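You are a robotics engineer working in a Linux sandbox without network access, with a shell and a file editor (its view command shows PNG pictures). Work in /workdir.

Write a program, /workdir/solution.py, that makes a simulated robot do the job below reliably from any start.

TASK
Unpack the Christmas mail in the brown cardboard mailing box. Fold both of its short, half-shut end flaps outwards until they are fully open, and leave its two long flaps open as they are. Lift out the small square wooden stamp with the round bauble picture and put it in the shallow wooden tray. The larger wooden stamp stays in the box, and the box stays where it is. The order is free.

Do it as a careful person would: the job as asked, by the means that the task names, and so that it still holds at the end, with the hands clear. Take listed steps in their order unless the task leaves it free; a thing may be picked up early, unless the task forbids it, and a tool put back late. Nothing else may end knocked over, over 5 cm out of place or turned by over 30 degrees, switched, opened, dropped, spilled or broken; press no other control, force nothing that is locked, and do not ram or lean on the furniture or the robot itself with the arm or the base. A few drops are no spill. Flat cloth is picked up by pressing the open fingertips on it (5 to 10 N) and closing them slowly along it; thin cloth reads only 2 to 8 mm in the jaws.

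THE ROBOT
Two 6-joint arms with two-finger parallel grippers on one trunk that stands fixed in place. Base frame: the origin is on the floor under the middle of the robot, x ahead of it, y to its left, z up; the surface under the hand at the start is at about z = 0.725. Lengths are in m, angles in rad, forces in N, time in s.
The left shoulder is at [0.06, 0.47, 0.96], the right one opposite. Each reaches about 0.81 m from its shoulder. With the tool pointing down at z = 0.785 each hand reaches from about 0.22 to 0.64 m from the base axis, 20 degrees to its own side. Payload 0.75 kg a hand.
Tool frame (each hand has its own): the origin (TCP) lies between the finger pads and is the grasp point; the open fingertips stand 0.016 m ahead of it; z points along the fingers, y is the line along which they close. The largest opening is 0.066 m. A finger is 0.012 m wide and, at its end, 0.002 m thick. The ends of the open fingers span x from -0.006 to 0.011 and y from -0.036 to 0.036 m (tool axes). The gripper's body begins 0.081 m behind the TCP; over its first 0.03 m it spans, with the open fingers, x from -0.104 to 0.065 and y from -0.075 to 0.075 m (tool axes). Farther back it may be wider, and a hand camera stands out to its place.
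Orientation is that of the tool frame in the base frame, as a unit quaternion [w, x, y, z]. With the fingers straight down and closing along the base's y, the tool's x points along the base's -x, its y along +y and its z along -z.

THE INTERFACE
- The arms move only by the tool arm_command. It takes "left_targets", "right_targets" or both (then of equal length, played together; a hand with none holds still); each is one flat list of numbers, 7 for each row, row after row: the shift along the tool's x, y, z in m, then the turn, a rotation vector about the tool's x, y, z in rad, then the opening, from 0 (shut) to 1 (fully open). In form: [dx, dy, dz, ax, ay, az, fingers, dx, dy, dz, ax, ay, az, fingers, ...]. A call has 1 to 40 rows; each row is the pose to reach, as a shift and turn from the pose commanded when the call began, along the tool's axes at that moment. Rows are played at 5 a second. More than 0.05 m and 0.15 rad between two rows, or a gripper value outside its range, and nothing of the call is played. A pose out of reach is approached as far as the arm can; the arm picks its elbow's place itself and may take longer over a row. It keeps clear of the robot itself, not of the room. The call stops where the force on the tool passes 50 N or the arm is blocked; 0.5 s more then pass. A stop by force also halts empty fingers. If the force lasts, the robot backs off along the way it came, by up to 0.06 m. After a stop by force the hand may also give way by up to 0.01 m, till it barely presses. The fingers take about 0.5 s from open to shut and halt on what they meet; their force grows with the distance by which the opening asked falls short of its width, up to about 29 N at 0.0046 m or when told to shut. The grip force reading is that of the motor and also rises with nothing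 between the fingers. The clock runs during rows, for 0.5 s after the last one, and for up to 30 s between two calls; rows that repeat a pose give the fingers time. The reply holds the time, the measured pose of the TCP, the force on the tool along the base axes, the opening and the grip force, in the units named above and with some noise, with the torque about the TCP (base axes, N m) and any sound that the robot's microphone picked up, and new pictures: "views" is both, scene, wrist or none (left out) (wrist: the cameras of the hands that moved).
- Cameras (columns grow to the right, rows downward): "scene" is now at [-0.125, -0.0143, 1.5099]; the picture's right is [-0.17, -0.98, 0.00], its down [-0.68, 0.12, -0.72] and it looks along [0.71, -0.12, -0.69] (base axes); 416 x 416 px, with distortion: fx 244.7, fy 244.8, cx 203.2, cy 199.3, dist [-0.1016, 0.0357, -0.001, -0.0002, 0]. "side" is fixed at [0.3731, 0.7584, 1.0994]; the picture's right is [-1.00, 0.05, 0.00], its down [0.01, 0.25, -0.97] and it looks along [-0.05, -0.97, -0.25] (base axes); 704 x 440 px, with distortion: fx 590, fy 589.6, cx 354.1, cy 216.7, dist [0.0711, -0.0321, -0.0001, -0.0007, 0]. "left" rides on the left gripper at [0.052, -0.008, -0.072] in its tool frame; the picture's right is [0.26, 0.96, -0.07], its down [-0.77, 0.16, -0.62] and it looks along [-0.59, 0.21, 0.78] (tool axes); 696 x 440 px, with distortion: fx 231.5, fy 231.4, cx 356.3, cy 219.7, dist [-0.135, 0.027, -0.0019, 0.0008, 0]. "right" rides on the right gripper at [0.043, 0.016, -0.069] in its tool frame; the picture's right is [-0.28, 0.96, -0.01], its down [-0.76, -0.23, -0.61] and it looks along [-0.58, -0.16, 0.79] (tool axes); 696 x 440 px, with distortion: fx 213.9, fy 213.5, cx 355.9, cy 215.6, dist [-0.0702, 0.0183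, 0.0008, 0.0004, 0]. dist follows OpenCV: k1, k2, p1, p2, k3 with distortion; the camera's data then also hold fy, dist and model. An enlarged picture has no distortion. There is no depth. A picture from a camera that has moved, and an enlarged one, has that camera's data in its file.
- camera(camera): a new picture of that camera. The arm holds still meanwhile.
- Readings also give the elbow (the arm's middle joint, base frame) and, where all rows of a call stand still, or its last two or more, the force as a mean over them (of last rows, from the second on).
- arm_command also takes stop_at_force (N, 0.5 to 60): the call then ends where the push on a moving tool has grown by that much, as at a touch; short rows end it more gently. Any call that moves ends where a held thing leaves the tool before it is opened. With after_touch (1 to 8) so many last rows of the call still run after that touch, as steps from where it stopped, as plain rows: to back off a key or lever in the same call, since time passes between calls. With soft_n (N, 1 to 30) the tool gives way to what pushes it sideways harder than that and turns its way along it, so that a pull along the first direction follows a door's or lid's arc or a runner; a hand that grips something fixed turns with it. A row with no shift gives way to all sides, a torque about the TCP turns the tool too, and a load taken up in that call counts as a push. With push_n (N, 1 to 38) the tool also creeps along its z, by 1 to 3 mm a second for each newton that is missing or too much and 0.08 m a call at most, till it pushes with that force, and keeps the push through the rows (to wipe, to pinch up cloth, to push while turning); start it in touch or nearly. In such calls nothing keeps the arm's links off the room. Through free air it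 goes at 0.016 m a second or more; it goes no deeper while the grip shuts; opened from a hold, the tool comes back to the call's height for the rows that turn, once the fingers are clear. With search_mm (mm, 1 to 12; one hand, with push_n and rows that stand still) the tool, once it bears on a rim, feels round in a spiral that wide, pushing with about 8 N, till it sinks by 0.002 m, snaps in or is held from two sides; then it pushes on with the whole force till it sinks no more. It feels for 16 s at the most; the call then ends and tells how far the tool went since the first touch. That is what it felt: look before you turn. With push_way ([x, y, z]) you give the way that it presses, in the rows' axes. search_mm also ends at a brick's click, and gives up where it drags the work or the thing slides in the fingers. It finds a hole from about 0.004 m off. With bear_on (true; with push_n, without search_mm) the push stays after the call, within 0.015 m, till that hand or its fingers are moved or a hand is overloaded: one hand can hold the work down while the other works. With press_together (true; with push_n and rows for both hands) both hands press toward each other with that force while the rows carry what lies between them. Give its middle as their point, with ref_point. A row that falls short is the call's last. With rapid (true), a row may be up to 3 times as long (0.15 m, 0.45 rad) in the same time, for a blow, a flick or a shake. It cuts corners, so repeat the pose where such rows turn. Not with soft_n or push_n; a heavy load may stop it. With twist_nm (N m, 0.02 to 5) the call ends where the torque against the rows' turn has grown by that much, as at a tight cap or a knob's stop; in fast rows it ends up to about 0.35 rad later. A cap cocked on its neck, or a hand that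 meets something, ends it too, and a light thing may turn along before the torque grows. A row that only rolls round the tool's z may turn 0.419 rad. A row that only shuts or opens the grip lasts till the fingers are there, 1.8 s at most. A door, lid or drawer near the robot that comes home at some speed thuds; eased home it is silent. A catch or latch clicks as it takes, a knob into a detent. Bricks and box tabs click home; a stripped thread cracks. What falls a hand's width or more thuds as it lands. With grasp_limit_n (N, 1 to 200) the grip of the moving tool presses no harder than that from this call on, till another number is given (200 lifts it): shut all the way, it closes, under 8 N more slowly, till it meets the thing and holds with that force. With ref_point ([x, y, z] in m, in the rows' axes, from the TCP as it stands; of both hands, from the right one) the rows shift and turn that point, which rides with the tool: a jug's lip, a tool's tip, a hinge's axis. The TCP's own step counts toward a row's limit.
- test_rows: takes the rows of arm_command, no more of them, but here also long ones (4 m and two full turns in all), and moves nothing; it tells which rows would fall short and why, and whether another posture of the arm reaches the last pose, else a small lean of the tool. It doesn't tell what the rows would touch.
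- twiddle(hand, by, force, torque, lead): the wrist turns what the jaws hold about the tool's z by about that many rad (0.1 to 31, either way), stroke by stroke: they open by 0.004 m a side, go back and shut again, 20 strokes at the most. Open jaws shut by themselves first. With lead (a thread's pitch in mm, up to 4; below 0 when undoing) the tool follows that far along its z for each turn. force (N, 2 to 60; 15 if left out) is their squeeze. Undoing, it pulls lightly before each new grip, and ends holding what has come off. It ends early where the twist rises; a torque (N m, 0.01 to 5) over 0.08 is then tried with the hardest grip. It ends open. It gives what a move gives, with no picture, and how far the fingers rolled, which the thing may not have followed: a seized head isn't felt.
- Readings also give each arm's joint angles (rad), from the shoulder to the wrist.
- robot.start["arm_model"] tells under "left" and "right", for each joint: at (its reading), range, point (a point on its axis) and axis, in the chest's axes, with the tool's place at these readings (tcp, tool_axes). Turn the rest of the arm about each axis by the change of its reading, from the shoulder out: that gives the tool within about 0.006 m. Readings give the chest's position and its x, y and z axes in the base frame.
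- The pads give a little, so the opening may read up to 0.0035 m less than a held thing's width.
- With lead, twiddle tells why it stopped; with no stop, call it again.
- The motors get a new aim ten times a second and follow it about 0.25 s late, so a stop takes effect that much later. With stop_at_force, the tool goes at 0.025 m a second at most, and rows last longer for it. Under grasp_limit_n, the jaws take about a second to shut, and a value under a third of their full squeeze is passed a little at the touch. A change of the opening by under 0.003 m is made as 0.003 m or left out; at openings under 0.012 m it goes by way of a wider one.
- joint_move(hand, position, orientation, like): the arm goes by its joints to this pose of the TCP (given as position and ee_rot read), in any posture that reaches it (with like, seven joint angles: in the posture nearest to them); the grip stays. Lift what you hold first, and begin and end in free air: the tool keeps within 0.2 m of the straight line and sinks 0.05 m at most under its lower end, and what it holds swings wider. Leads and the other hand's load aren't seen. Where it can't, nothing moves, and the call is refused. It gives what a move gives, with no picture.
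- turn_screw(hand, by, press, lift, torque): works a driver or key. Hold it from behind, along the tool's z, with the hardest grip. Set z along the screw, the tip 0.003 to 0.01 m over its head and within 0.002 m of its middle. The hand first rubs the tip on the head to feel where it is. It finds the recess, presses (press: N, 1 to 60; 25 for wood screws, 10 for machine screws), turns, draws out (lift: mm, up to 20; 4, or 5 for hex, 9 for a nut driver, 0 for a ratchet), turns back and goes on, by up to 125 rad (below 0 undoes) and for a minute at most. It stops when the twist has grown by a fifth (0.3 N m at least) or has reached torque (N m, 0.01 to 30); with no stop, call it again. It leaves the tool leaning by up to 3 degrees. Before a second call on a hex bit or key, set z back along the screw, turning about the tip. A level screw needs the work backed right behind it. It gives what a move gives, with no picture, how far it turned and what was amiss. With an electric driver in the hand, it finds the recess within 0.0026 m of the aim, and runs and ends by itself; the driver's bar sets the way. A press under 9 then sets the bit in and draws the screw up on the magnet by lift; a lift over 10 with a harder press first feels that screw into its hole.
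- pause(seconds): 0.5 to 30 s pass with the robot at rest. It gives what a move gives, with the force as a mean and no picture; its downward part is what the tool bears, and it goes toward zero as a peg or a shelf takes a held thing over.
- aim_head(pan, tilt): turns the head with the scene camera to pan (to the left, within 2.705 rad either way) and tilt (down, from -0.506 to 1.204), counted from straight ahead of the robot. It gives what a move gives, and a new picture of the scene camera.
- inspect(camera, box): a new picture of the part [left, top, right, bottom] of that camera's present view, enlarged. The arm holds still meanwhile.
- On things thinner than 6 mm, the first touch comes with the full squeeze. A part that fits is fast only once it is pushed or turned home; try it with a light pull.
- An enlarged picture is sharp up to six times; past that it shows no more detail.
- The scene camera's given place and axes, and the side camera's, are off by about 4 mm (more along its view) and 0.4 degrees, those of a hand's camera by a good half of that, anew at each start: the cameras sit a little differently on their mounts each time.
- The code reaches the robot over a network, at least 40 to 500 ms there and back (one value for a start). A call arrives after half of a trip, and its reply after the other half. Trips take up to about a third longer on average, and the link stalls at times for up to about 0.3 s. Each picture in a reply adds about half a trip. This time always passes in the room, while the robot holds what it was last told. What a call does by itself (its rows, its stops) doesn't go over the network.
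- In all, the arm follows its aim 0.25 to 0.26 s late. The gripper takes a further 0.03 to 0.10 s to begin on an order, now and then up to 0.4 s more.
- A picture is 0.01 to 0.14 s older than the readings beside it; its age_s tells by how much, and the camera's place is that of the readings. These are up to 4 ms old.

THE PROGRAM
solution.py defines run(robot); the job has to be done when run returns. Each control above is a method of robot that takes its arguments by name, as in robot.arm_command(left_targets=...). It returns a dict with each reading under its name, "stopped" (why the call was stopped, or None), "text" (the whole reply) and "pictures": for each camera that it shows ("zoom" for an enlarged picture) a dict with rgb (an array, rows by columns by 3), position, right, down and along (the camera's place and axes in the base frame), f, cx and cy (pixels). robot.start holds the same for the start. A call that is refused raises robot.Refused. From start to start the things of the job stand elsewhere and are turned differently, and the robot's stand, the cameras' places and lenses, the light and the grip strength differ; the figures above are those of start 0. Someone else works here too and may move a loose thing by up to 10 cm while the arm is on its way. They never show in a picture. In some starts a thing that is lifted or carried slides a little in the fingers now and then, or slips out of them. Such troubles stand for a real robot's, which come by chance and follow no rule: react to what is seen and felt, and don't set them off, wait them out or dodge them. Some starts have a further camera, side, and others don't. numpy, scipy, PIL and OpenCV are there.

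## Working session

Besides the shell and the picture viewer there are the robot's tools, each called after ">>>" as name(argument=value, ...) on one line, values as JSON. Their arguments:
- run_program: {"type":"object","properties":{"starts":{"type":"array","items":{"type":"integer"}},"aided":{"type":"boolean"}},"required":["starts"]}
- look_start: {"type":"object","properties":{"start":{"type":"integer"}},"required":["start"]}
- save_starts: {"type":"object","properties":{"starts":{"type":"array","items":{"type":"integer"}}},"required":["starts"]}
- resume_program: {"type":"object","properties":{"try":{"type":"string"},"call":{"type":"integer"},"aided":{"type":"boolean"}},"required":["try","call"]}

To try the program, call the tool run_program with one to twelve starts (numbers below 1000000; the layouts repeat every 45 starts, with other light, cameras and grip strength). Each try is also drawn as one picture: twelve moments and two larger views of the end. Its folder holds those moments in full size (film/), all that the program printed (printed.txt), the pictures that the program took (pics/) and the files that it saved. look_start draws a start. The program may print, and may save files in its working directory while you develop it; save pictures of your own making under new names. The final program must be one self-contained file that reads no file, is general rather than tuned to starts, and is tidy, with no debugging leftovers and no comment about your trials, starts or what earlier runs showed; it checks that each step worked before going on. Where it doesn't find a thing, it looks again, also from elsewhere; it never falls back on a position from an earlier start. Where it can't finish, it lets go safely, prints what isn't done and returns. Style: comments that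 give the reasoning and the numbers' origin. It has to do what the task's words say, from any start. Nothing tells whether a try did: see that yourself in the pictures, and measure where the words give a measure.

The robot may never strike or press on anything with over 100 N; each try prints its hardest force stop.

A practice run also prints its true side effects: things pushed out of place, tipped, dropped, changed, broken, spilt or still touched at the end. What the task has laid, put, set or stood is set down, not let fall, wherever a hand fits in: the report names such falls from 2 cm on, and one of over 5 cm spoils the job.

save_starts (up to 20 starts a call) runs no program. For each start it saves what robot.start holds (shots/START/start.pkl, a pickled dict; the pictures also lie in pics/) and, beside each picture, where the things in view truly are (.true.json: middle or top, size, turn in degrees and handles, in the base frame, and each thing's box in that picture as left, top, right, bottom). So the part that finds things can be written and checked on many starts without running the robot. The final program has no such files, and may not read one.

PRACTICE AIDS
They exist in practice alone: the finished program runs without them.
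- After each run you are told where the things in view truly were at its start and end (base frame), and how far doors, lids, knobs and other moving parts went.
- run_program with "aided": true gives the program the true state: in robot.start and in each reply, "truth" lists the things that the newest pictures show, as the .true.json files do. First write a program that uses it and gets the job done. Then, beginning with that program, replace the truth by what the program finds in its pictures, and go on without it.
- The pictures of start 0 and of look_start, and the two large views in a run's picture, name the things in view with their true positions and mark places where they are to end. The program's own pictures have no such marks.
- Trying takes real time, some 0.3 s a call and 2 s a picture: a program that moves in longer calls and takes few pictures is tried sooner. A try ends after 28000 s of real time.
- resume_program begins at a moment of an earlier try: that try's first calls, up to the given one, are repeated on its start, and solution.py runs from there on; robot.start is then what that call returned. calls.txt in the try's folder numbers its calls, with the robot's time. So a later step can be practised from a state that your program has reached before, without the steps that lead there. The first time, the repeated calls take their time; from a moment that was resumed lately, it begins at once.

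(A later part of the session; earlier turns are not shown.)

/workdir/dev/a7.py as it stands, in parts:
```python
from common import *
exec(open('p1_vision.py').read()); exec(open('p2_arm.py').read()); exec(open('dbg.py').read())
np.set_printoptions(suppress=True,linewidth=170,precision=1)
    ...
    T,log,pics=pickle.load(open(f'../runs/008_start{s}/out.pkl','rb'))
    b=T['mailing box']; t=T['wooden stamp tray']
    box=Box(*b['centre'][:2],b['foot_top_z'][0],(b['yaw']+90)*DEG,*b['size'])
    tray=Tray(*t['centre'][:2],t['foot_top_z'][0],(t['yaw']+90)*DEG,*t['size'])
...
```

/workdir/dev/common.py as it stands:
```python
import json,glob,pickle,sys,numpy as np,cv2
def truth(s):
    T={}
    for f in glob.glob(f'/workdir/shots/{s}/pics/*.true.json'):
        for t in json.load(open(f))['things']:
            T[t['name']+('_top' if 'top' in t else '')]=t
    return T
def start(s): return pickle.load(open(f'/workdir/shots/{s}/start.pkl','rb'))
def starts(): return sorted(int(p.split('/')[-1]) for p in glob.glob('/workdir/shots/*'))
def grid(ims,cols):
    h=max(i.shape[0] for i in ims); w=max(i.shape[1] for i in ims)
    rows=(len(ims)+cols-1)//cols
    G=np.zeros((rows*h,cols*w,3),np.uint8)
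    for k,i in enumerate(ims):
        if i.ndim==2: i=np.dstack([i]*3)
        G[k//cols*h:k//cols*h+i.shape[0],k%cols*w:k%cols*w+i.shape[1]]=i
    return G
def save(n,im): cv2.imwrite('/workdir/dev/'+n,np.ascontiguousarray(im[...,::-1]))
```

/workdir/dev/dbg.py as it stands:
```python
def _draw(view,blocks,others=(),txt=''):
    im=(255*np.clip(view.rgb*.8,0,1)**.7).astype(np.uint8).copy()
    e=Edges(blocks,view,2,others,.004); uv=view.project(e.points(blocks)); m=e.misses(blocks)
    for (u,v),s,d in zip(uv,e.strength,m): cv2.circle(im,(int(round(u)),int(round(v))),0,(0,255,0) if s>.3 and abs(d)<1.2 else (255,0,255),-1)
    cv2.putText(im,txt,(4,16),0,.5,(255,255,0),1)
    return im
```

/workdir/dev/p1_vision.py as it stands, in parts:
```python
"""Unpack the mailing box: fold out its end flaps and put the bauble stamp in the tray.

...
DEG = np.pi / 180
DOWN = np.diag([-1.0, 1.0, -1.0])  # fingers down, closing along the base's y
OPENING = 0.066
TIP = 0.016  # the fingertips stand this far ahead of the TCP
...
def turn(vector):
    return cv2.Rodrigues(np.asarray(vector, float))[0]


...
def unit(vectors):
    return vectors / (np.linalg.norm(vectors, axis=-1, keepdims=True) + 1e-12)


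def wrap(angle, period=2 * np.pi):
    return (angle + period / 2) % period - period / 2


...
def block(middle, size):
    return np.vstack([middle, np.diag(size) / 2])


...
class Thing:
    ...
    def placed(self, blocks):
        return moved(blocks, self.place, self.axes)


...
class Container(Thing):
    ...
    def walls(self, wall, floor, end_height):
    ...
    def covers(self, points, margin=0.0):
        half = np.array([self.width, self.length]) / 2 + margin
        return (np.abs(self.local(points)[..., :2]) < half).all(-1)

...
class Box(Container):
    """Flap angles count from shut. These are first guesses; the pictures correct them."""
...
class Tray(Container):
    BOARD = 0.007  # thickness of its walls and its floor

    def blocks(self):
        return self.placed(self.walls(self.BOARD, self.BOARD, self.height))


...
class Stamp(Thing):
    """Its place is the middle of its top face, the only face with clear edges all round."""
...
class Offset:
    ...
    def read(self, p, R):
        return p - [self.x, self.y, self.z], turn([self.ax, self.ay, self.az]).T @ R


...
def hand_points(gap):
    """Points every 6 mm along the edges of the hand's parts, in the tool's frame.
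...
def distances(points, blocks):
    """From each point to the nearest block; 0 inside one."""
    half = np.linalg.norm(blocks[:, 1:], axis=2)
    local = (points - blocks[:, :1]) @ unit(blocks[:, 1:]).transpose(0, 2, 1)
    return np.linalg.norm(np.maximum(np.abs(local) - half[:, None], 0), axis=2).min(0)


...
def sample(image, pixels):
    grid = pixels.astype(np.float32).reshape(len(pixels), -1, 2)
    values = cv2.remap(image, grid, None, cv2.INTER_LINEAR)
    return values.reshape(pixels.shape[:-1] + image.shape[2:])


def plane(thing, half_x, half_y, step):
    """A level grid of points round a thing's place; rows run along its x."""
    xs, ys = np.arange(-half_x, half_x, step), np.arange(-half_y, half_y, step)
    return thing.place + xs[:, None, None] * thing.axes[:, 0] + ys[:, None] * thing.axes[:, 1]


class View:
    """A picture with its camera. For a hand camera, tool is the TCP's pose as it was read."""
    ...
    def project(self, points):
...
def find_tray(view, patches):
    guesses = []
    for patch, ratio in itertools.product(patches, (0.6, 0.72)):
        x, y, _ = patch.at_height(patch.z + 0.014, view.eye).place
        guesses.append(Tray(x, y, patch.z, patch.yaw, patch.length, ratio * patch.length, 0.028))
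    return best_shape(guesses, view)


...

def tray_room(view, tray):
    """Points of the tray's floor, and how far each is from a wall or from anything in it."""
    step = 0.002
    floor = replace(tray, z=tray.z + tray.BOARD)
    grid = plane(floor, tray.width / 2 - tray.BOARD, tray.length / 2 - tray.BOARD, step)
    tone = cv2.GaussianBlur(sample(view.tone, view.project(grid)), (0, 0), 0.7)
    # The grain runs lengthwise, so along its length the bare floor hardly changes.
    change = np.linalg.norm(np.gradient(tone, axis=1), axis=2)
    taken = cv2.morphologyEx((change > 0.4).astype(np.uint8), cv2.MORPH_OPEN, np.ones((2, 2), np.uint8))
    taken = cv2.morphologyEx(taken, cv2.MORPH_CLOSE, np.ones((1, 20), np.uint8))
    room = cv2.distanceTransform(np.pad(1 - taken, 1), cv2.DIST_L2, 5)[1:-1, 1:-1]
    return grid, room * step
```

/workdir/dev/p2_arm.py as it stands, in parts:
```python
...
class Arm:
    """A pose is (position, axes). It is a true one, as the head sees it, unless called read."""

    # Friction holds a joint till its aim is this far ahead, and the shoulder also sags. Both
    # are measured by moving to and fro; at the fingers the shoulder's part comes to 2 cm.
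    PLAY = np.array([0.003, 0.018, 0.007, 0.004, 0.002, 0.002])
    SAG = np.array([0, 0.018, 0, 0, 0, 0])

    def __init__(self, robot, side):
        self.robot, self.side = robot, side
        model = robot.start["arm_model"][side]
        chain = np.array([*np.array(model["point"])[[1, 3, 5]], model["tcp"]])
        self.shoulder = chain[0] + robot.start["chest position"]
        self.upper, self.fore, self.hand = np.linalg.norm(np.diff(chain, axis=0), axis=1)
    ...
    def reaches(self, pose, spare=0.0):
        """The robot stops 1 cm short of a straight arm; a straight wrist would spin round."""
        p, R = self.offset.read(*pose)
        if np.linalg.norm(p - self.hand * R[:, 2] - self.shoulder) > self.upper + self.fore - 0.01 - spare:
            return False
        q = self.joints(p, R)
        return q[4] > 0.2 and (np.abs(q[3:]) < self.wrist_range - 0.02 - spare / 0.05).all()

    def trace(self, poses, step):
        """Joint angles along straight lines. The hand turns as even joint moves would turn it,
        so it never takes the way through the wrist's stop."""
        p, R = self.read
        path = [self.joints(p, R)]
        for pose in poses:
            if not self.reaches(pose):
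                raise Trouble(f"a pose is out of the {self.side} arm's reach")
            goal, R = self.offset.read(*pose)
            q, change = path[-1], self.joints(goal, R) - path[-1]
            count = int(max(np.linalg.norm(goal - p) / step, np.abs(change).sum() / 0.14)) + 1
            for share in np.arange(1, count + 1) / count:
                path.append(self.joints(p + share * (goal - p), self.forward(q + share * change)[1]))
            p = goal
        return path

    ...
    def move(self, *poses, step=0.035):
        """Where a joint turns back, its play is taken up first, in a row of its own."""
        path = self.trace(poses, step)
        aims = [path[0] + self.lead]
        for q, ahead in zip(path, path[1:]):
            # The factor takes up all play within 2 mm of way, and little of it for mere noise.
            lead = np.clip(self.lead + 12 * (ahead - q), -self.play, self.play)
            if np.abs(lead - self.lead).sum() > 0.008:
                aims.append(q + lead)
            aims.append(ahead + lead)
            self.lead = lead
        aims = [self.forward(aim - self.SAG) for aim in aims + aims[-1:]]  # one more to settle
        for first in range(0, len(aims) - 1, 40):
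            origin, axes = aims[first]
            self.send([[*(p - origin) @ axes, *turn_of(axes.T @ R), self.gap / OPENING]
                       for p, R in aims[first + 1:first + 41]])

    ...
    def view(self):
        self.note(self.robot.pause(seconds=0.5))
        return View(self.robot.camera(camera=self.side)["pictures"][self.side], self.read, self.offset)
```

View /workdir/dev/v.png

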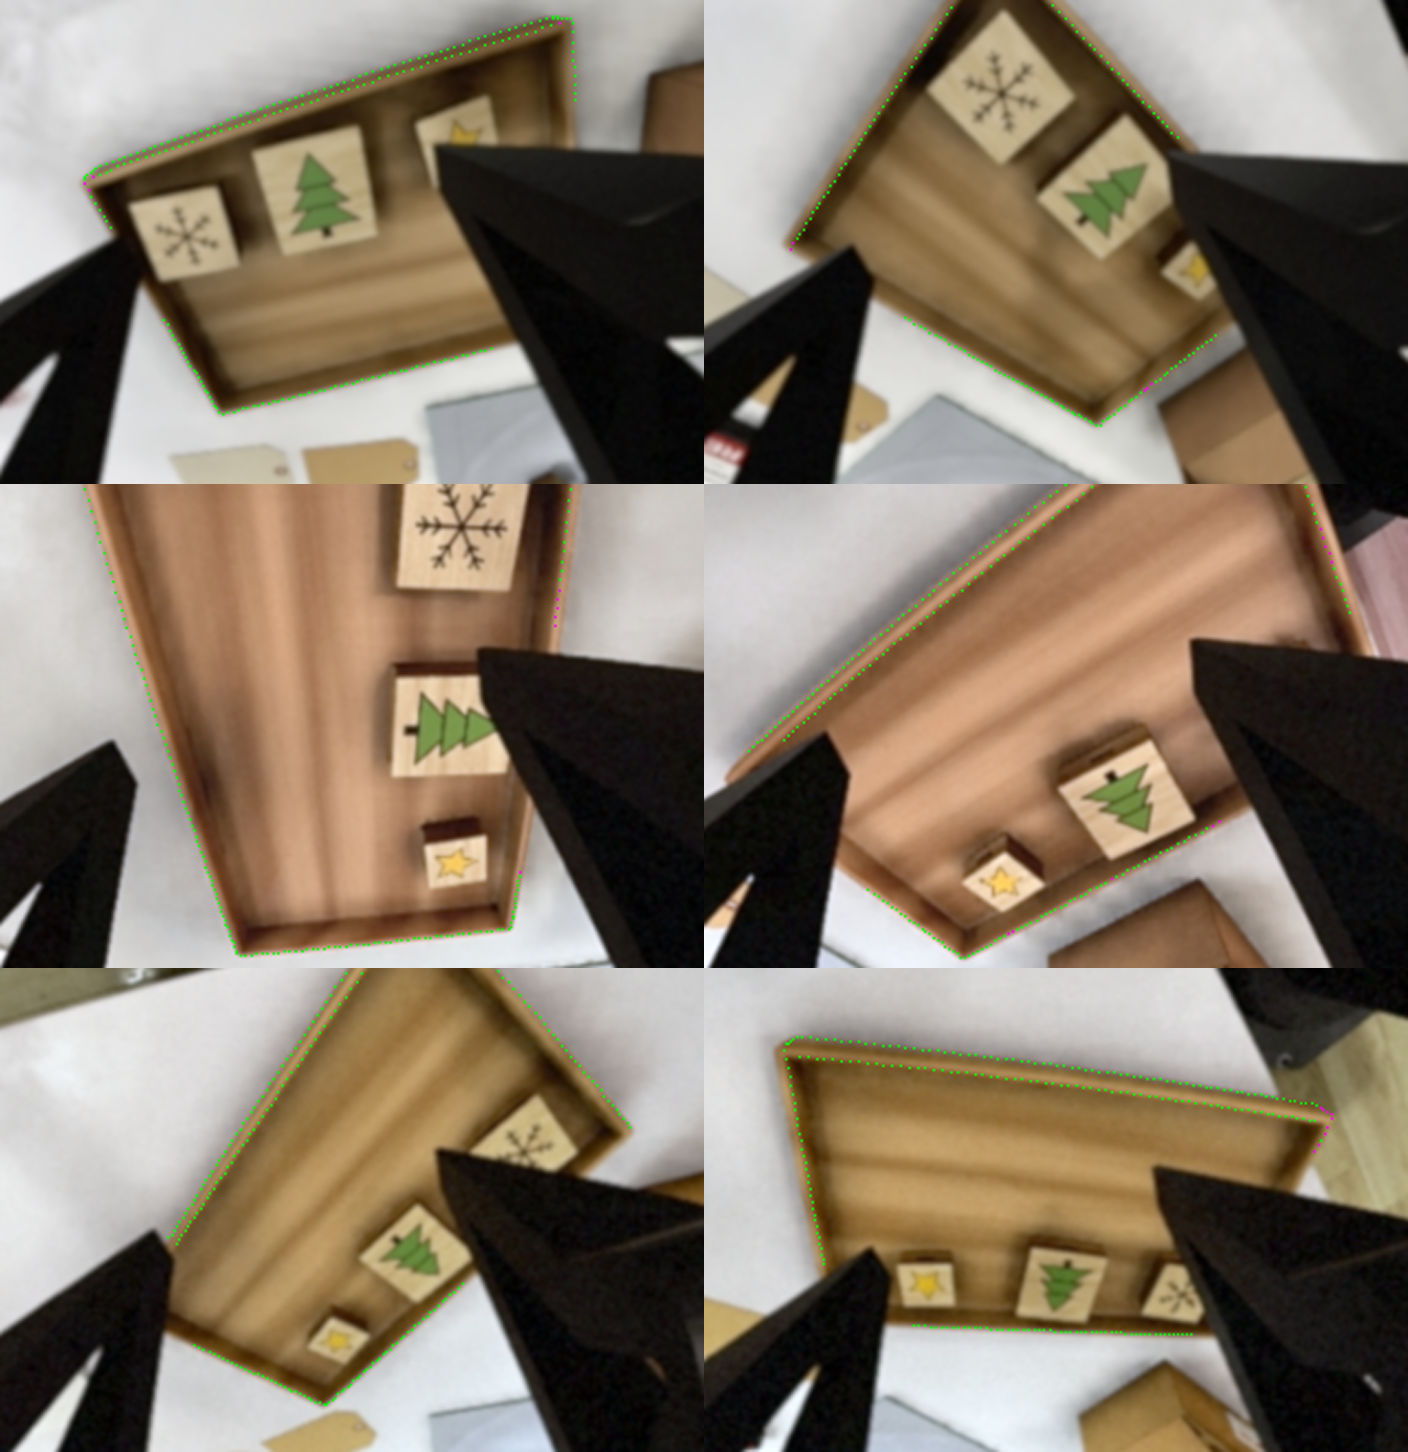

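```bash
cd /workdir/dev && python3 - <<'E'
s=open('p1_vision.py').read()
s=s.replace('''    BOARD = 0.007  # thickness of its walls and its floor

    def blocks(self):
        return self.placed(self.walls(self.BOARD, self.BOARD, self.height))''','''    BOARD = 0.006  # thickness of its walls and its floor
    RIM = 0.004  # the rim is rounded, so its outline is that of a thinner wall

    def blocks(self):
        return self.placed(self.walls(self.RIM, self.BOARD, self.height))''')
s=s.replace("ratio * patch.length, 0.028))","ratio * patch.length, 0.023))")
open('p1_vision.py','w').write(s)
s=open('p2_arm.py').read()
s=s.replace("PLAY = np.array([0.003, 0.018, 0.007, 0.004, 0.002, 0.002])","PLAY = np.array([0.002, 0.017, 0.0045, 0.002, 0.0015, 0.002])")
s=s.replace('''            count = int(max(np.linalg.norm(goal - p) / step, np.abs(change).sum() / 0.14)) + 1
            for share in np.arange(1, count + 1) / count:
''','''            # The soft joints overshoot a sudden stop, so each line eases in and out; its middle
            # is then 1.5 times as fast as its mean, and still under 0.15 rad a row.
            count = int(1.5 * max(np.linalg.norm(goal - p) / step, np.abs(change).sum() / 0.145)) + 3
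            time = np.arange(1, count + 1) / count
            for share in time ** 2 * (3 - 2 * time):
''')
s=s.replace('''                aims.append(q + lead)
''','''                aims += [q + (self.lead + lead) / 2, q + lead]
''').replace("in a row of its own","in rows of its own")
open('p2_arm.py','w').write(s)
E
cat > p3_plan.py <<'E'


# ---------------------------------------------------------------------------------------------
# Planning: of many ways to hold the hand, the plainest that is in reach and touches nothing else
# ---------------------------------------------------------------------------------------------

HAND = hand_points(OPENING)
PLATFORM = block([0, 0, 0.42], [0.36, 1.4, 0.84])  # the robot's own stand, as its head sees it
SPARE_REACH = 0.01  # kept for the corrections that a last look brings
LEAST_ROOM, AMPLE_ROOM = 0.004, 0.02  # the hand's place is known to about 4 mm
FLAP_AIM = 128 * DEG  # a little farther out than the open long flaps
GRIP_DEPTH = 0.015  # of the fingertips under the stamp's top: two thirds of its thickness


@dataclass
class Plan:
    arm: Arm
    way_in: list  # poses from above the box down to where the work begins
    work: list
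    way_out: list
    score: float  # the room round the hand, less a cost for awkwardness
    hold: tuple = ()  # lean and shift of a grasp


def holding(place, yaw, lean, shift, tilt=0.0):
    """The hand's pose on a stamp. It leans about the line of closing, so the pads lie flat."""
    level = turn(Z * yaw)
    R = level @ turn(X * tilt) @ turn(-Y * lean) @ DOWN
    return place + level[:, 0] * shift - Z * GRIP_DEPTH - R[:, 2] * TIP, R


def in_reach(arm, p, R):
    """The pose at p, with the wrist leaned toward the shoulder as far as the reach demands."""
    axis = unit(np.cross(p - arm.shoulder, Z))
    for lean in np.arange(0, 60, 2) * DEG:
        pose = p, turn(axis * lean) @ R
        if arm.reaches(pose, SPARE_REACH):
            break
    return pose


def best_plan(options, make):
    """Options are (cost in metres of room, arguments for make). None if none of them works."""
    best = None
    for cost, *arguments in sorted(options, key=lambda option: option[0]):
        if best and best.score >= AMPLE_ROOM - cost:
            break
        plan = make(*arguments)
        if plan and (not best or plan.score - cost > best.score):
            best = replace(plan, score=plan.score - cost)
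    return best


class Planner:
    def __init__(self, box, tray):
        self.box, self.tray = box, tray
        self.safe_z = box.top + 0.06  # for the TCP: fingers and a stamp hang 3 cm lower
        self.blocks = self.obstacles()

    def obstacles(self, without=None):
        return np.array([*self.box.blocks(without), *self.tray.blocks(), PLATFORM])

    def way_up(self, arm, pose):
        p, R = pose
        count = int((self.safe_z - p[2]) / 0.04) + 1
        return [in_reach(arm, p + Z * rise, R)
                for rise in np.linspace(0, self.safe_z - p[2], max(count, 0) + 1)[1:]]

    def plan(self, arm, work, blocks, hold=()):
        if not all(arm.reaches(pose, SPARE_REACH) for pose in work):
            return None
        room = self.room(arm, work, blocks)
        if room < LEAST_ROOM:
            return None
        way_in, way_out = self.way_up(arm, work[0])[::-1], self.way_up(arm, work[-1])
        if not all(arm.reaches(pose, SPARE_REACH) for pose in way_in + way_out):
            return None
        room = min(room, self.room(arm, way_in + way_out * (len(work) > 1), blocks))
        return Plan(arm, way_in, work, way_out, room, hold) if room >= LEAST_ROOM else None

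    @staticmethod
    def room(arm, poses, blocks):
        room = AMPLE_ROOM
        for p, R in poses:
            wrist = (p - arm.hand * R[:, 2])[None]  # a ball of 5 cm radius holds wrist and forearm
            room = min(room, distances(p + HAND @ R.T, blocks).min(), distances(wrist, blocks)[0] - 0.05)
            if room < LEAST_ROOM:
                break
        return room

    def flap(self, arm, name):
        """One open finger hooks under the flap's free edge and follows it round the hinge.

        The fingers point outwards by tilt, so that the pad lifts as it pushes; a flat push on a
        half-shut flap would go into the hinge and shove the box.
        """
        box, out = self.box, Box.OUTWARD[name]
        hinge, length, _ = box.flap(name)
        angles = np.linspace(getattr(box, name), FLAP_AIM, 6)
        blocks = self.obstacles(name)

        def along(angle):
            return Z * np.sin(angle) - out * np.cos(angle)

        def make(tilt, lean, swing, shift):
            R = box.axes @ turn(Z * swing) @ turn(-Y * lean) @ turn(X * out[1] * tilt) @ DOWN
            # The tip starts 18 mm clear of the edge and then overlaps it by 15 mm: both are
            # some four times what the hand's place is off.
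            tips = [hinge + length * along(angles[0]) - 0.018 * (out + Z)]
            tips += [hinge + length * along(a) - 0.015 * along(max(a, 90 * DEG - tilt)) for a in angles]
            finger = R @ [0.002, -out[1] * OPENING / 2, TIP]
            return self.plan(arm, [(box.place + box.axes @ (tip + X * shift) - finger, R)
                                   for tip in tips], blocks)

        choices = itertools.product(np.arange(10, 71, 10) * DEG, np.arange(0, 33, 8) * DEG,
                                    np.arange(-30, 31, 15) * DEG, (0.012, 0, -0.012, -0.024))
        return best_plan([(0.01 * (abs(tilt - 30 * DEG) + lean + abs(swing)) + 0.1 * abs(shift),
                           tilt, lean, swing, shift) for tilt, lean, swing, shift in choices], make)

    def grasp(self, arm, stamp):
        """A grasp by two opposite sides. Off the middle, or tilted, only for reach or room."""
        def make(yaw, lean, shift, tilt):
            return self.plan(arm, [holding(stamp.place, yaw, lean, shift, tilt)], self.blocks, (lean, shift))

        choices = itertools.product(wrap(stamp.yaw + np.arange(4) * np.pi / 2),
                                    np.array([-28, -20, -12, -8, -4, 0, 4, 8, 12, 20, 28]) * DEG,
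                                    (-0.006, 0, 0.006), np.array([-6, 0, 6]) * DEG)
        return best_plan([(0.001 * abs(yaw) + 0.015 * abs(lean) + 0.6 * abs(shift) + 0.04 * abs(tilt),
                           yaw, lean, shift, tilt) for yaw, lean, shift, tilt in choices], make)

    def put_down(self, grasp, stamp, spots, taker=None):
        """Where to set the held stamp, of spots (cost, point); a taker must be able to grasp it."""
        def make(spot, yaw):
            there = Stamp(*(spot + Z * Stamp.THICK), yaw, stamp.side)
            plan = self.plan(grasp.arm, [holding(there.place, yaw, *grasp.hold)], self.blocks)
            if plan and taker:
                onward = self.grasp(taker, there)
                return onward and replace(plan, score=min(plan.score, onward.score))
            return plan

        return best_plan([(cost + 0.001 * abs(yaw), spot, yaw) for cost, spot in spots
                          for yaw in np.arange(-180, 180, 30) * DEG], make)
E
cat > a8.py <<'E'
from common import *
import time
for f in ('p1_vision.py','p2_arm.py','p3_plan.py'): exec(open(f).read())
np.set_printoptions(suppress=True,linewidth=200,precision=3)
class Rb: pass
bp=best_plan; last=[None]
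def best_plan(options,make):
    def mk(*a):
        p=make(*a)
        if p: p.work=type('L',(list,),{})(p.work); p.work.args=a; p.work.room=p.score
        return p
    return bp(options,mk)
def d(p,sc): return 'NONE' if not p else '%2.0f %s'%(p.work.room*1000,[int(round(x*k)) for x,k in zip(np.hstack(p.work.args),sc)])
D=1/DEG
for s in map(int,sys.argv[1:]):
    rb=Rb(); rb.start=start(s); T=truth(s); L,R=Arm(rb,'left'),Arm(rb,'right')
    b=T['mailing box']; t=T['wooden stamp tray']; S=T['bauble stamp']
    box=Box(*b['centre'][:2],b['foot_top_z'][0],(b['yaw']+90)*DEG,*b['size'])
    tray=Tray(*t['centre'][:2],t['foot_top_z'][0],(t['yaw']+90)*DEG,*t['size'])
    st=Stamp(*S['centre'][:2],S['foot_top_z'][1],box.yaw,S['size'][0])
    P=Planner(box,tray); t0=time.time()
    fl,fr=P.flap(L,'left'),P.flap(L,'right'); t1=time.time(); g=P.grasp(L,st)
    G=plane(Thing(.35,0,box.z,0),.1,.16,.02).reshape(-1,3)
    G=G[(G[:,0]>.285)&~box.covers(G,.045)&~tray.covers(G,.045)]
    h=g and P.put_down(g,st,[(.03*np.hypot(p[0]-.3,p[1]),p) for p in G],R)
    print(s,box.place,'%.2f'%box.length,'| L',d(fl,[D,D,D,1000]),'| R',d(fr,[D,D,D,1000]),'| G',d(g,[D,D,1000,D]),'| H',d(h,[100,100,100,D]),'t %.0f %.0f'%(t1-t0,time.time()-t1),flush=True)
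E
export OMP_NUM_THREADS=1 OPENBLAS_NUM_THREADS=1; (timeout 550 python3 a8.py $(seq 0 22) > o1.txt 2>&1 & timeout 550 python3 a8.py $(seq 23 44) > o2.txt 2>&1; wait); cat o1.txt o2.txt
```

```text
0 [0.454 0.075 0.725] 0.31 | L 20 [30, 0, 0, 0] | R 20 [50, 0, 0, 0] | G 20 [-5, -4, 0, 0] | H 10 [31, 0, 72, 0] t 0 5
1 [0.494 0.104 0.71 ] 0.30 | L 20 [30, 0, 0, 0] | R 19 [50, 0, 0, 0] | G 17 [2, -4, 0, 0] | H 19 [29, 0, 71, -30] t 0 0
2 [0.457 0.158 0.719] 0.32 | L 20 [30, 0, 0, 0] | R 20 [30, 0, 0, 0] | G 20 [0, -4, 0, 0] | H 18 [29, 0, 72, -120] t 0 5
3 [0.47  0.185 0.799] 0.33 | L 20 [30, 0, 0, 0] | R 20 [30, 0, 0, -12] | G 20 [3, -4, 0, 0] | H 19 [29, 0, 80, -30] t 0 1
4 [0.544 0.119 0.802] 0.37 | L 20 [30, 8, 0, 0] | R 12 [70, 24, 0, 12] | G 11 [-7, 8, 6, 0] | H 20 [29, 0, 80, 0] t 0 0
5 [0.537 0.107 0.715] 0.30 | L 20 [30, 8, 0, 0] | R 10 [30, 24, 0, -12] | G 20 [174, -12, 0, 0] | H 20 [29, 0, 72, 0] t 0 0
6 [0.48  0.098 0.701] 0.30 | L 20 [30, 0, 0, 0] | R 19 [50, 0, 0, 0] | G 18 [-7, -4, 0, 0] | H 19 [29, -4, 70, -30] t 0 1
7 [0.473 0.098 0.788] 0.32 | L 20 [30, 0, 0, 0] | R 20 [50, 8, 0, 12] | G 20 [4, -4, 0, 0] | H 19 [29, 0, 79, -60] t 0 1
8 [0.484 0.139 0.725] 0.30 | L 20 [30, 0, 0, 0] | R 20 [30, 8, 0, 0] | G 19 [0, -4, 0, 0] | H 19 [29, 0, 72, -30] t 0 0
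9 [0.479 0.121 0.73 ] 0.32 | L 20 [30, 0, 0, 0] | R 20 [30, 8, 0, -12] | G 20 [-5, -4, 0, 0] | H 19 [29, 2, 73, -60] t 0 1
10 [0.486 0.121 0.78 ] 0.34 | L 20 [30, 0, 0, 0] | R 20 [40, 0, 15, -12] | G 20 [-6, -4, 0, 0] | H 19 [29, -4, 78, 60] t 0 2
11 [0.504 0.217 0.699] 0.29 | L 20 [30, 0, 0, 0] | R 20 [30, 0, 0, 0] | G 20 [3, -8, 0, 0] | H 20 [29, 4, 70, 0] t 0 0
12 [0.498 0.114 0.716] 0.30 | L 20 [30, 0, 0, 0] | R 19 [50, 0, 0, 0] | G 20 [6, -4, 0, 0] | H 20 [29, 0, 72, 0] t 0 0
13 [0.505 0.099 0.817] 0.35 | L 20 [30, 0, 0, -12] | R 16 [60, 16, 0, 12] | G 16 [-9, 4, 6, 0] | H 19 [29, 0, 82, -60] t 0 1
14 [0.528 0.112 0.807] 0.34 | L 20 [30, 0, 0, -12] | R  8 [70, 8, 0, 0] | G 19 [9, 0, 0, -6] | H 20 [29, 0, 81, 0] t 0 0
15 [0.424 0.202 0.729] 0.33 | L 20 [30, 0, 0, 0] | R 20 [30, 0, 0, 0] | G 20 [9, -4, 0, 0] | H 10 [29, 0, 73, -30] t 0 3
16 [0.527 0.163 0.701] 0.29 | L 20 [30, 0, 0, 0] | R 20 [30, 8, 0, 0] | G 18 [-8, -4, 0, 0] | H 20 [29, 0, 70, 0] t 0 0
17 [0.506 0.15  0.722] 0.30 | L 20 [30, 0, 0, 0] | R 20 [30, 8, 0, -12] | G 20 [2, -8, 0, 0] | H 19 [29, 0, 72, -30] t 0 0
18 [0.547 0.144 0.808] 0.34 | L 20 [30, 0, 0, -12] | R 14 [60, 16, 0, 12] | G 15 [-2, 0, 0, -6] | H 20 [29, 2, 81, 0] t 0 0
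19 [0.506 0.174 0.792] 0.35 | L 20 [30, 0, 0, 0] | R 20 [50, 0, 0, 0] | G 20 [5, 0, 0, 0] | H 20 [29, 0, 79, 0] t 0 0
20 [0.511 0.073 0.786] 0.36 | L 20 [30, 0, 0, -12] | R  5 [70, 8, 15, 12] | G 17 [-5, 4, 6, -6] | H 19 [29, 0, 79, 30] t 0 1
21 [0.497 0.106 0.729] 0.33 | L 20 [30, 0, 0, 0] | R 20 [50, 0, 15, 12] | G 20 [-5, -4, 0, 0] | H 19 [29, -4, 73, -30] t 0 1
22 [0.532 0.12  0.79 ] 0.35 | L 20 [30, 0, 0, 0] | R 11 [70, 16, 0, 12] | G 17 [6, 0, 0, -6] | H 20 [29, 0, 79, 0] t 0 0
23 [0.511 0.099 0.717] 0.30 | L 20 [30, 0, 0, 0] | R 14 [50, 0, 15, 0] | G 20 [-173, -12, 0, 0] | H 20 [29, -4, 72, 0] t 0 0
24 [0.528 0.104 0.808] 0.37 | L 20 [30, 0, 0, -12] | R 12 [70, 24, 0, 12] | G 15 [-7, 4, 0, -6] | H 20 [29, 4, 81, 0] t 0 0
25 [0.499 0.11  0.819] 0.37 | L 20 [30, 0, 0, 0] | R 15 [70, 16, 0, 12] | G 13 [0, 4, 0, 0] | H 19 [29, 0, 82, -60] t 0 1
26 [0.548 0.173 0.799] 0.34 | L 20 [30, 0, 0, 0] | R 14 [50, 0, 15, 0] | G 18 [-2, 0, 0, 0] | H 20 [29, 0, 80, 0] t 0 0
27 [0.457 0.181 0.788] 0.34 | L 20 [30, 0, 0, 0] | R 20 [30, 0, 0, 0] | G 20 [-4, 0, 6, 0] | H 18 [29, -4, 79, 0] t 0 3
28 [0.51  0.165 0.808] 0.34 | L 20 [30, 0, 0, 0] | R 20 [50, 8, 0, 12] | G 16 [5, 0, 0, 0] | H 20 [29, 0, 81, 0] t 0 0
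29 [0.477 0.124 0.719] 0.31 | L 20 [30, 0, 0, 0] | R 20 [40, 0, 0, -12] | G 20 [6, -4, 0, 0] | H 19 [29, -2, 72, -30] t 0 1
30 [0.54  0.062 0.712] 0.29 | L 20 [20, 8, 0, 0] | R NONE | G 18 [178, -12, 0, 6] | H 20 [29, 0, 71, 0] t 0 0
31 [0.469 0.068 0.694] 0.30 | L 20 [30, 0, 0, 0] | R 18 [50, 0, 15, 12] | G 19 [1, -4, 0, 0] | H 19 [29, 0, 69, -60] t 0 1
32 [0.517 0.104 0.817] 0.34 | L 20 [30, 0, 0, -12] | R  8 [70, 8, 0, 0] | G 20 [4, 0, 6, -6] | H 20 [29, 0, 82, 0] t 0 0
33 [0.444 0.164 0.71 ] 0.29 | L 20 [30, 0, 0, 0] | R 20 [30, 0, 0, 0] | G 20 [-5, -8, 0, 0] | H 20 [29, -4, 71, 0] t 0 0
34 [0.448 0.144 0.782] 0.36 | L 20 [30, 0, 0, 0] | R 20 [40, 0, 0, 0] | G 14 [-3, 0, 0, 0] | H NONE t 0 0
35 [0.511 0.134 0.735] 0.29 | L 20 [30, 0, 0, 0] | R 20 [30, 8, 0, -12] | G 17 [-7, -4, 0, 0] | H 19 [29, 0, 74, -30] t 0 0
36 [0.446 0.14  0.732] 0.30 | L 20 [30, 0, 0, 0] | R 20 [30, 0, 0, -12] | G 20 [9, -8, 0, 0] | H 19 [29, -4, 73, -30] t 0 1
37 [0.472 0.2   0.729] 0.29 | L 20 [30, 0, 0, 0] | R 20 [30, 0, 0, 0] | G 20 [9, -8, 0, 0] | H 20 [29, 0, 73, 0] t 0 0
38 [0.535 0.185 0.821] 0.35 | L 20 [30, 0, 0, 0] | R 20 [40, 16, 0, 12] | G 15 [-6, 0, 0, 0] | H 20 [29, 6, 82, 0] t 0 0
39 [0.536 0.145 0.715] 0.30 | L 20 [30, 0, 0, 0] | R 18 [50, 8, 0, 12] | G 18 [-179, -12, 0, 0] | H 20 [29, 0, 72, 0] t 0 0
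40 [0.509 0.141 0.716] 0.31 | L 20 [30, 0, 0, 0] | R 20 [30, 8, 0, -12] | G 20 [-8, -8, 0, 0] | H 19 [29, 2, 72, -60] t 0 1
41 [0.456 0.1   0.795] 0.33 | L 20 [30, 0, 0, 0] | R 20 [50, 0, 0, 0] | G 15 [-7, -4, 0, 0] | H 14 [29, 10, 80, -150] t 0 2
42 [0.501 0.16  0.735] 0.29 | L 20 [30, 0, 0, 0] | R 20 [30, 8, 0, 0] | G 20 [5, -8, 0, 0] | H 20 [29, -2, 74, 0] t 0 0
43 [0.487 0.142 0.692] 0.29 | L 20 [30, 0, 0, 0] | R 20 [30, 0, 0, -12] | G 20 [-3, -8, 0, 0] | H 20 [29, -4, 69, 0] t 0 0
44 [0.501 0.205 0.704] 0.31 | L 20 [30, 0, 0, 0] | R 20 [30, 0, 0, 0] | G 20 [7, -4, 0, 0] | H 20 [29, 0, 70, 0] t 0 0
```

```bash
cd /workdir/dev && python3 - <<'E'
s=open('p3_plan.py').read()
a=s.index("        def make(tilt, lean, swing, shift):"); b=s.index("    def grasp(self")
s=s[:a]+'''        def pose_at(angle, tilt, lean, swing, shift):
            # The tip starts 18 mm clear of the edge and then overlaps it by 15 mm: both are
            # some four times what the hand's place is off.
            if angle is None:
                tip = length * along(angles[0]) - 0.018 * (out + Z)
            else:
                tip = length * along(angle) - 0.015 * along(max(angle, 90 * DEG - tilt))
            R = box.axes @ turn(Z * swing) @ turn(-Y * lean) @ turn(X * out[1] * tilt) @ DOWN
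            finger = R @ [0.002, -out[1] * OPENING / 2, TIP]
            return box.place + box.axes @ (hinge + tip + X * shift) - finger, R

        def make(tilt, *rest):
            work = []
            for angle in (None, *angles):  # more tilt gives more reach toward the far end
                while not arm.reaches(pose_at(angle, tilt, *rest), SPARE_REACH):
                    tilt += 4 * DEG
                    if tilt > 80 * DEG:
                        return None
                work.append(pose_at(angle, tilt, *rest))
            return self.plan(arm, work, blocks)

        choices = itertools.product(np.arange(10, 51, 10) * DEG, np.arange(0, 33, 8) * DEG,
                                    np.arange(-15, 16, 15) * DEG, (0.012, 0, -0.012, -0.024))
        return best_plan([(0.01 * (abs(tilt - 35 * DEG) + lean + abs(swing)) + 0.1 * abs(shift),
                           tilt, lean, swing, shift) for tilt, lean, swing, shift in choices], make)

'''+s[b:]
a=s.index("        def make(spot, yaw):")
s=s[:a]+'''        def make(spot, yaw, slant):
            there = Stamp(*(spot + Z * (Stamp.THICK + abs(slant) * stamp.side / 2)), yaw, stamp.side)
            plan = self.plan(grasp.arm, [holding(there.place, yaw, lean + slant, shift)], self.blocks)
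            if plan and taker:
                onward = self.grasp(taker, there)
                return onward and replace(plan, score=min(plan.score, onward.score + 0.005))
            return plan

        # In a tight place it may land on an edge: at 12 degrees its middle then sinks by 5 mm.
        lean, shift = grasp.hold
        choices = itertools.product(spots, np.arange(-180, 180, 30) * DEG, (-12 * DEG, 0, 12 * DEG))
        return best_plan([(cost + 0.001 * abs(yaw) + 0.04 * abs(slant), spot, yaw, slant)
                          for (cost, spot), yaw, slant in choices], make)
'''
open('p3_plan.py','w').write(s)
s=open('p1_vision.py').read()
a=s.index("def tray_room(")
s=s[:a]+'''def free_spots(grid, free, least, ample):
    """(Cost, point) every 14 mm of a 2 mm grid, where all is free for the least way round."""
    room = 0.002 * cv2.distanceTransform(np.pad(np.uint8(free), 1), cv2.DIST_L2, 5)[1:-1, 1:-1]
    grid, room = grid[::7, ::7], room[::7, ::7]
    return [(0.5 * max(ample - r, 0), p) for p, r in zip(grid[room > least], room[room > least])]


def tray_spots(view, tray, side):
    floor = replace(tray, z=tray.z + tray.BOARD)
    grid = plane(floor, tray.width / 2 - tray.BOARD, tray.length / 2 - tray.BOARD, 0.002)
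    tone = cv2.GaussianBlur(sample(view.tone, view.project(grid)), (0, 0), 0.7)
    # The grain runs lengthwise, so along its length the bare floor hardly changes.
    change = np.linalg.norm(np.gradient(tone, axis=1), axis=2)
    taken = cv2.morphologyEx(np.uint8(change > 0.4), cv2.MORPH_OPEN, np.ones((2, 2), np.uint8))
    taken = cv2.morphologyEx(taken, cv2.MORPH_CLOSE, np.ones((1, 20), np.uint8))
    return free_spots(grid, taken == 0, 0.71 * side, 0.06)  # 0.71: half the stamp's diagonal


def table_spots(view, area, side):
    """Bare table is pale and smooth; its edge shows as a step, whatever the floor's colour."""
    grid = plane(area, 0.2, 0.25, 0.002)
    pixels = view.project(grid)
    tone = cv2.GaussianBlur(sample(view.tone, pixels).mean(2), (0, 0), 1)
    free = (sample(view.bare, pixels) > 0.5) & (np.hypot(*np.gradient(tone)) < 0.15)
    return free_spots(grid, free, 0.71 * side, 0.05)
'''
open('p1_vision.py','w').write(s)
E
cat > a9.py <<'E'
from common import *
for f in ('p1_vision.py','p2_arm.py','p3_plan.py','dbg.py'): exec(open(f).read())
ims=[]
for s in (9,38,34,40,15,22):
    o=pickle.load(open(f'../runs/007_start{s}/out.pkl','rb')); T=truth(s)
    v=View(o['over']['pictures']['zoom']); z=T['mailing box']['foot_top_z'][0]
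    keep={}
    fs=free_spots
    def free_spots(g,f,*a): keep['g'],keep['f']=g,f; return fs(g,f,*a)
    S=table_spots(v,Thing(.35,0,z,0),.046); free_spots=fs
    im=cv2.resize(o['over']['pictures']['zoom']['rgb'],None,fx=2,fy=2)
    for u in 2*v.project(keep['g'][~keep['f']])[::3]: cv2.circle(im,(int(u[0]),int(u[1])),0,(255,0,0),-1)
    for c,p in S: u=2*v.project(p); cv2.circle(im,(int(u[0]),int(u[1])),2,(0,200,0) if c==0 else (0,0,255),-1)
    print(s,len(S),min(p[0] for c,p in S))
    ims.append(im[330:730,100:660])
save('v.png',grid(ims,3))
E
python3 a9.py
export OMP_NUM_THREADS=1 OPENBLAS_NUM_THREADS=1; (timeout 550 python3 a8.py 0 4 5 13 14 15 18 20 > o1.txt 2>&1 & timeout 550 python3 a8.py 22 23 24 25 26 30 32 34 41 > o2.txt 2>&1; wait); cat o1.txt o2.txt
```

```text
9 64 0.2900000000000001
38 79 0.3180000000000001
34 63 0.26200000000000007
40 68 0.3180000000000001
15 61 0.26200000000000007
22 160 0.3180000000000001
0 [0.454 0.075 0.725] 0.31 | L 20 [30, 0, 0, 0] | R 20 [30, 0, 0, 0] | G 20 [-5, -4, 0, 0] | H 20 [31, 0, 72, 0] t 0 5
4 [0.544 0.119 0.802] 0.37 | L 20 [30, 8, 0, 0] | R 20 [40, 0, 15, 0] | G 11 [-7, 8, 6, 0] | H 20 [29, 0, 80, 0] t 0 0
5 [0.537 0.107 0.715] 0.30 | L 20 [30, 8, 0, 0] | R 20 [30, 8, 0, -12] | G 20 [174, -12, 0, 0] | H 20 [29, 0, 72, 0] t 0 0
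13 [0.505 0.099 0.817] 0.35 | L 20 [30, 0, 0, -12] | R 20 [30, 8, 0, 0] | G 16 [-9, 4, 6, 0] | H 20 [29, 0, 82, -60] t 0 0
14 [0.528 0.112 0.807] 0.34 | L 20 [30, 0, 0, -12] | R 20 [30, 0, 15, 0] | G 19 [9, 0, 0, -6] | H 20 [29, 0, 81, 0] t 0 0
15 [0.424 0.202 0.729] 0.33 | L 20 [30, 0, 0, 0] | R 20 [30, 0, 0, 0] | G 20 [9, -4, 0, 0] | H 20 [29, 0, 73, -30] t 0 4
18 [0.547 0.144 0.808] 0.34 | L 20 [30, 0, 0, -12] | R 20 [30, 0, 15, 0] | G 15 [-2, 0, 0, -6] | H 20 [29, 2, 81, 0] t 0 0
20 [0.511 0.073 0.786] 0.36 | L 20 [30, 0, 0, -12] | R 16 [40, 0, 15, 0] | G 17 [-5, 4, 6, -6] | H 20 [29, 0, 79, 30] t 0 0
22 [0.532 0.12  0.79 ] 0.35 | L 20 [30, 0, 0, 0] | R 19 [30, 8, 0, 0] | G 17 [6, 0, 0, -6] | H 20 [29, 0, 79, 0] t 0 0
23 [0.511 0.099 0.717] 0.30 | L 20 [30, 0, 0, 0] | R 20 [30, 0, 0, 0] | G 20 [-173, -12, 0, 0] | H 20 [29, 0, 72, -30] t 0 0
24 [0.528 0.104 0.808] 0.37 | L 20 [30, 0, 0, -12] | R 20 [40, 0, 15, 0] | G 15 [-7, 4, 0, -6] | H 20 [29, 0, 81, 0] t 0 0
25 [0.499 0.11  0.819] 0.37 | L 20 [30, 0, 0, 0] | R 20 [30, 0, 0, -12] | G 13 [0, 4, 0, 0] | H 20 [29, 0, 82, -60] t 0 0
26 [0.548 0.173 0.799] 0.34 | L 20 [30, 0, 0, 0] | R 20 [30, 0, 0, 0] | G 18 [-2, 0, 0, 0] | H 20 [29, 0, 80, 0] t 0 0
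30 [0.54  0.062 0.712] 0.29 | L 20 [20, 8, 0, 0] | R 15 [40, 8, 15, 0] | G 18 [178, -12, 0, 6] | H 20 [29, 0, 71, 0] t 1 0
32 [0.517 0.104 0.817] 0.34 | L 20 [30, 0, 0, -12] | R 20 [40, 0, 15, 0] | G 20 [4, 0, 6, -6] | H 20 [29, 0, 82, 0] t 0 0
34 [0.448 0.144 0.782] 0.36 | L 20 [30, 0, 0, 0] | R 20 [30, 0, 0, 0] | G 14 [-3, 0, 0, 0] | H 16 [29, 8, 78, -180] t 0 6
41 [0.456 0.1   0.795] 0.33 | L 20 [30, 0, 0, 0] | R 20 [30, 0, 0, 0] | G 15 [-7, -4, 0, 0] | H 17 [29, 12, 80, -150] t 0 3
```

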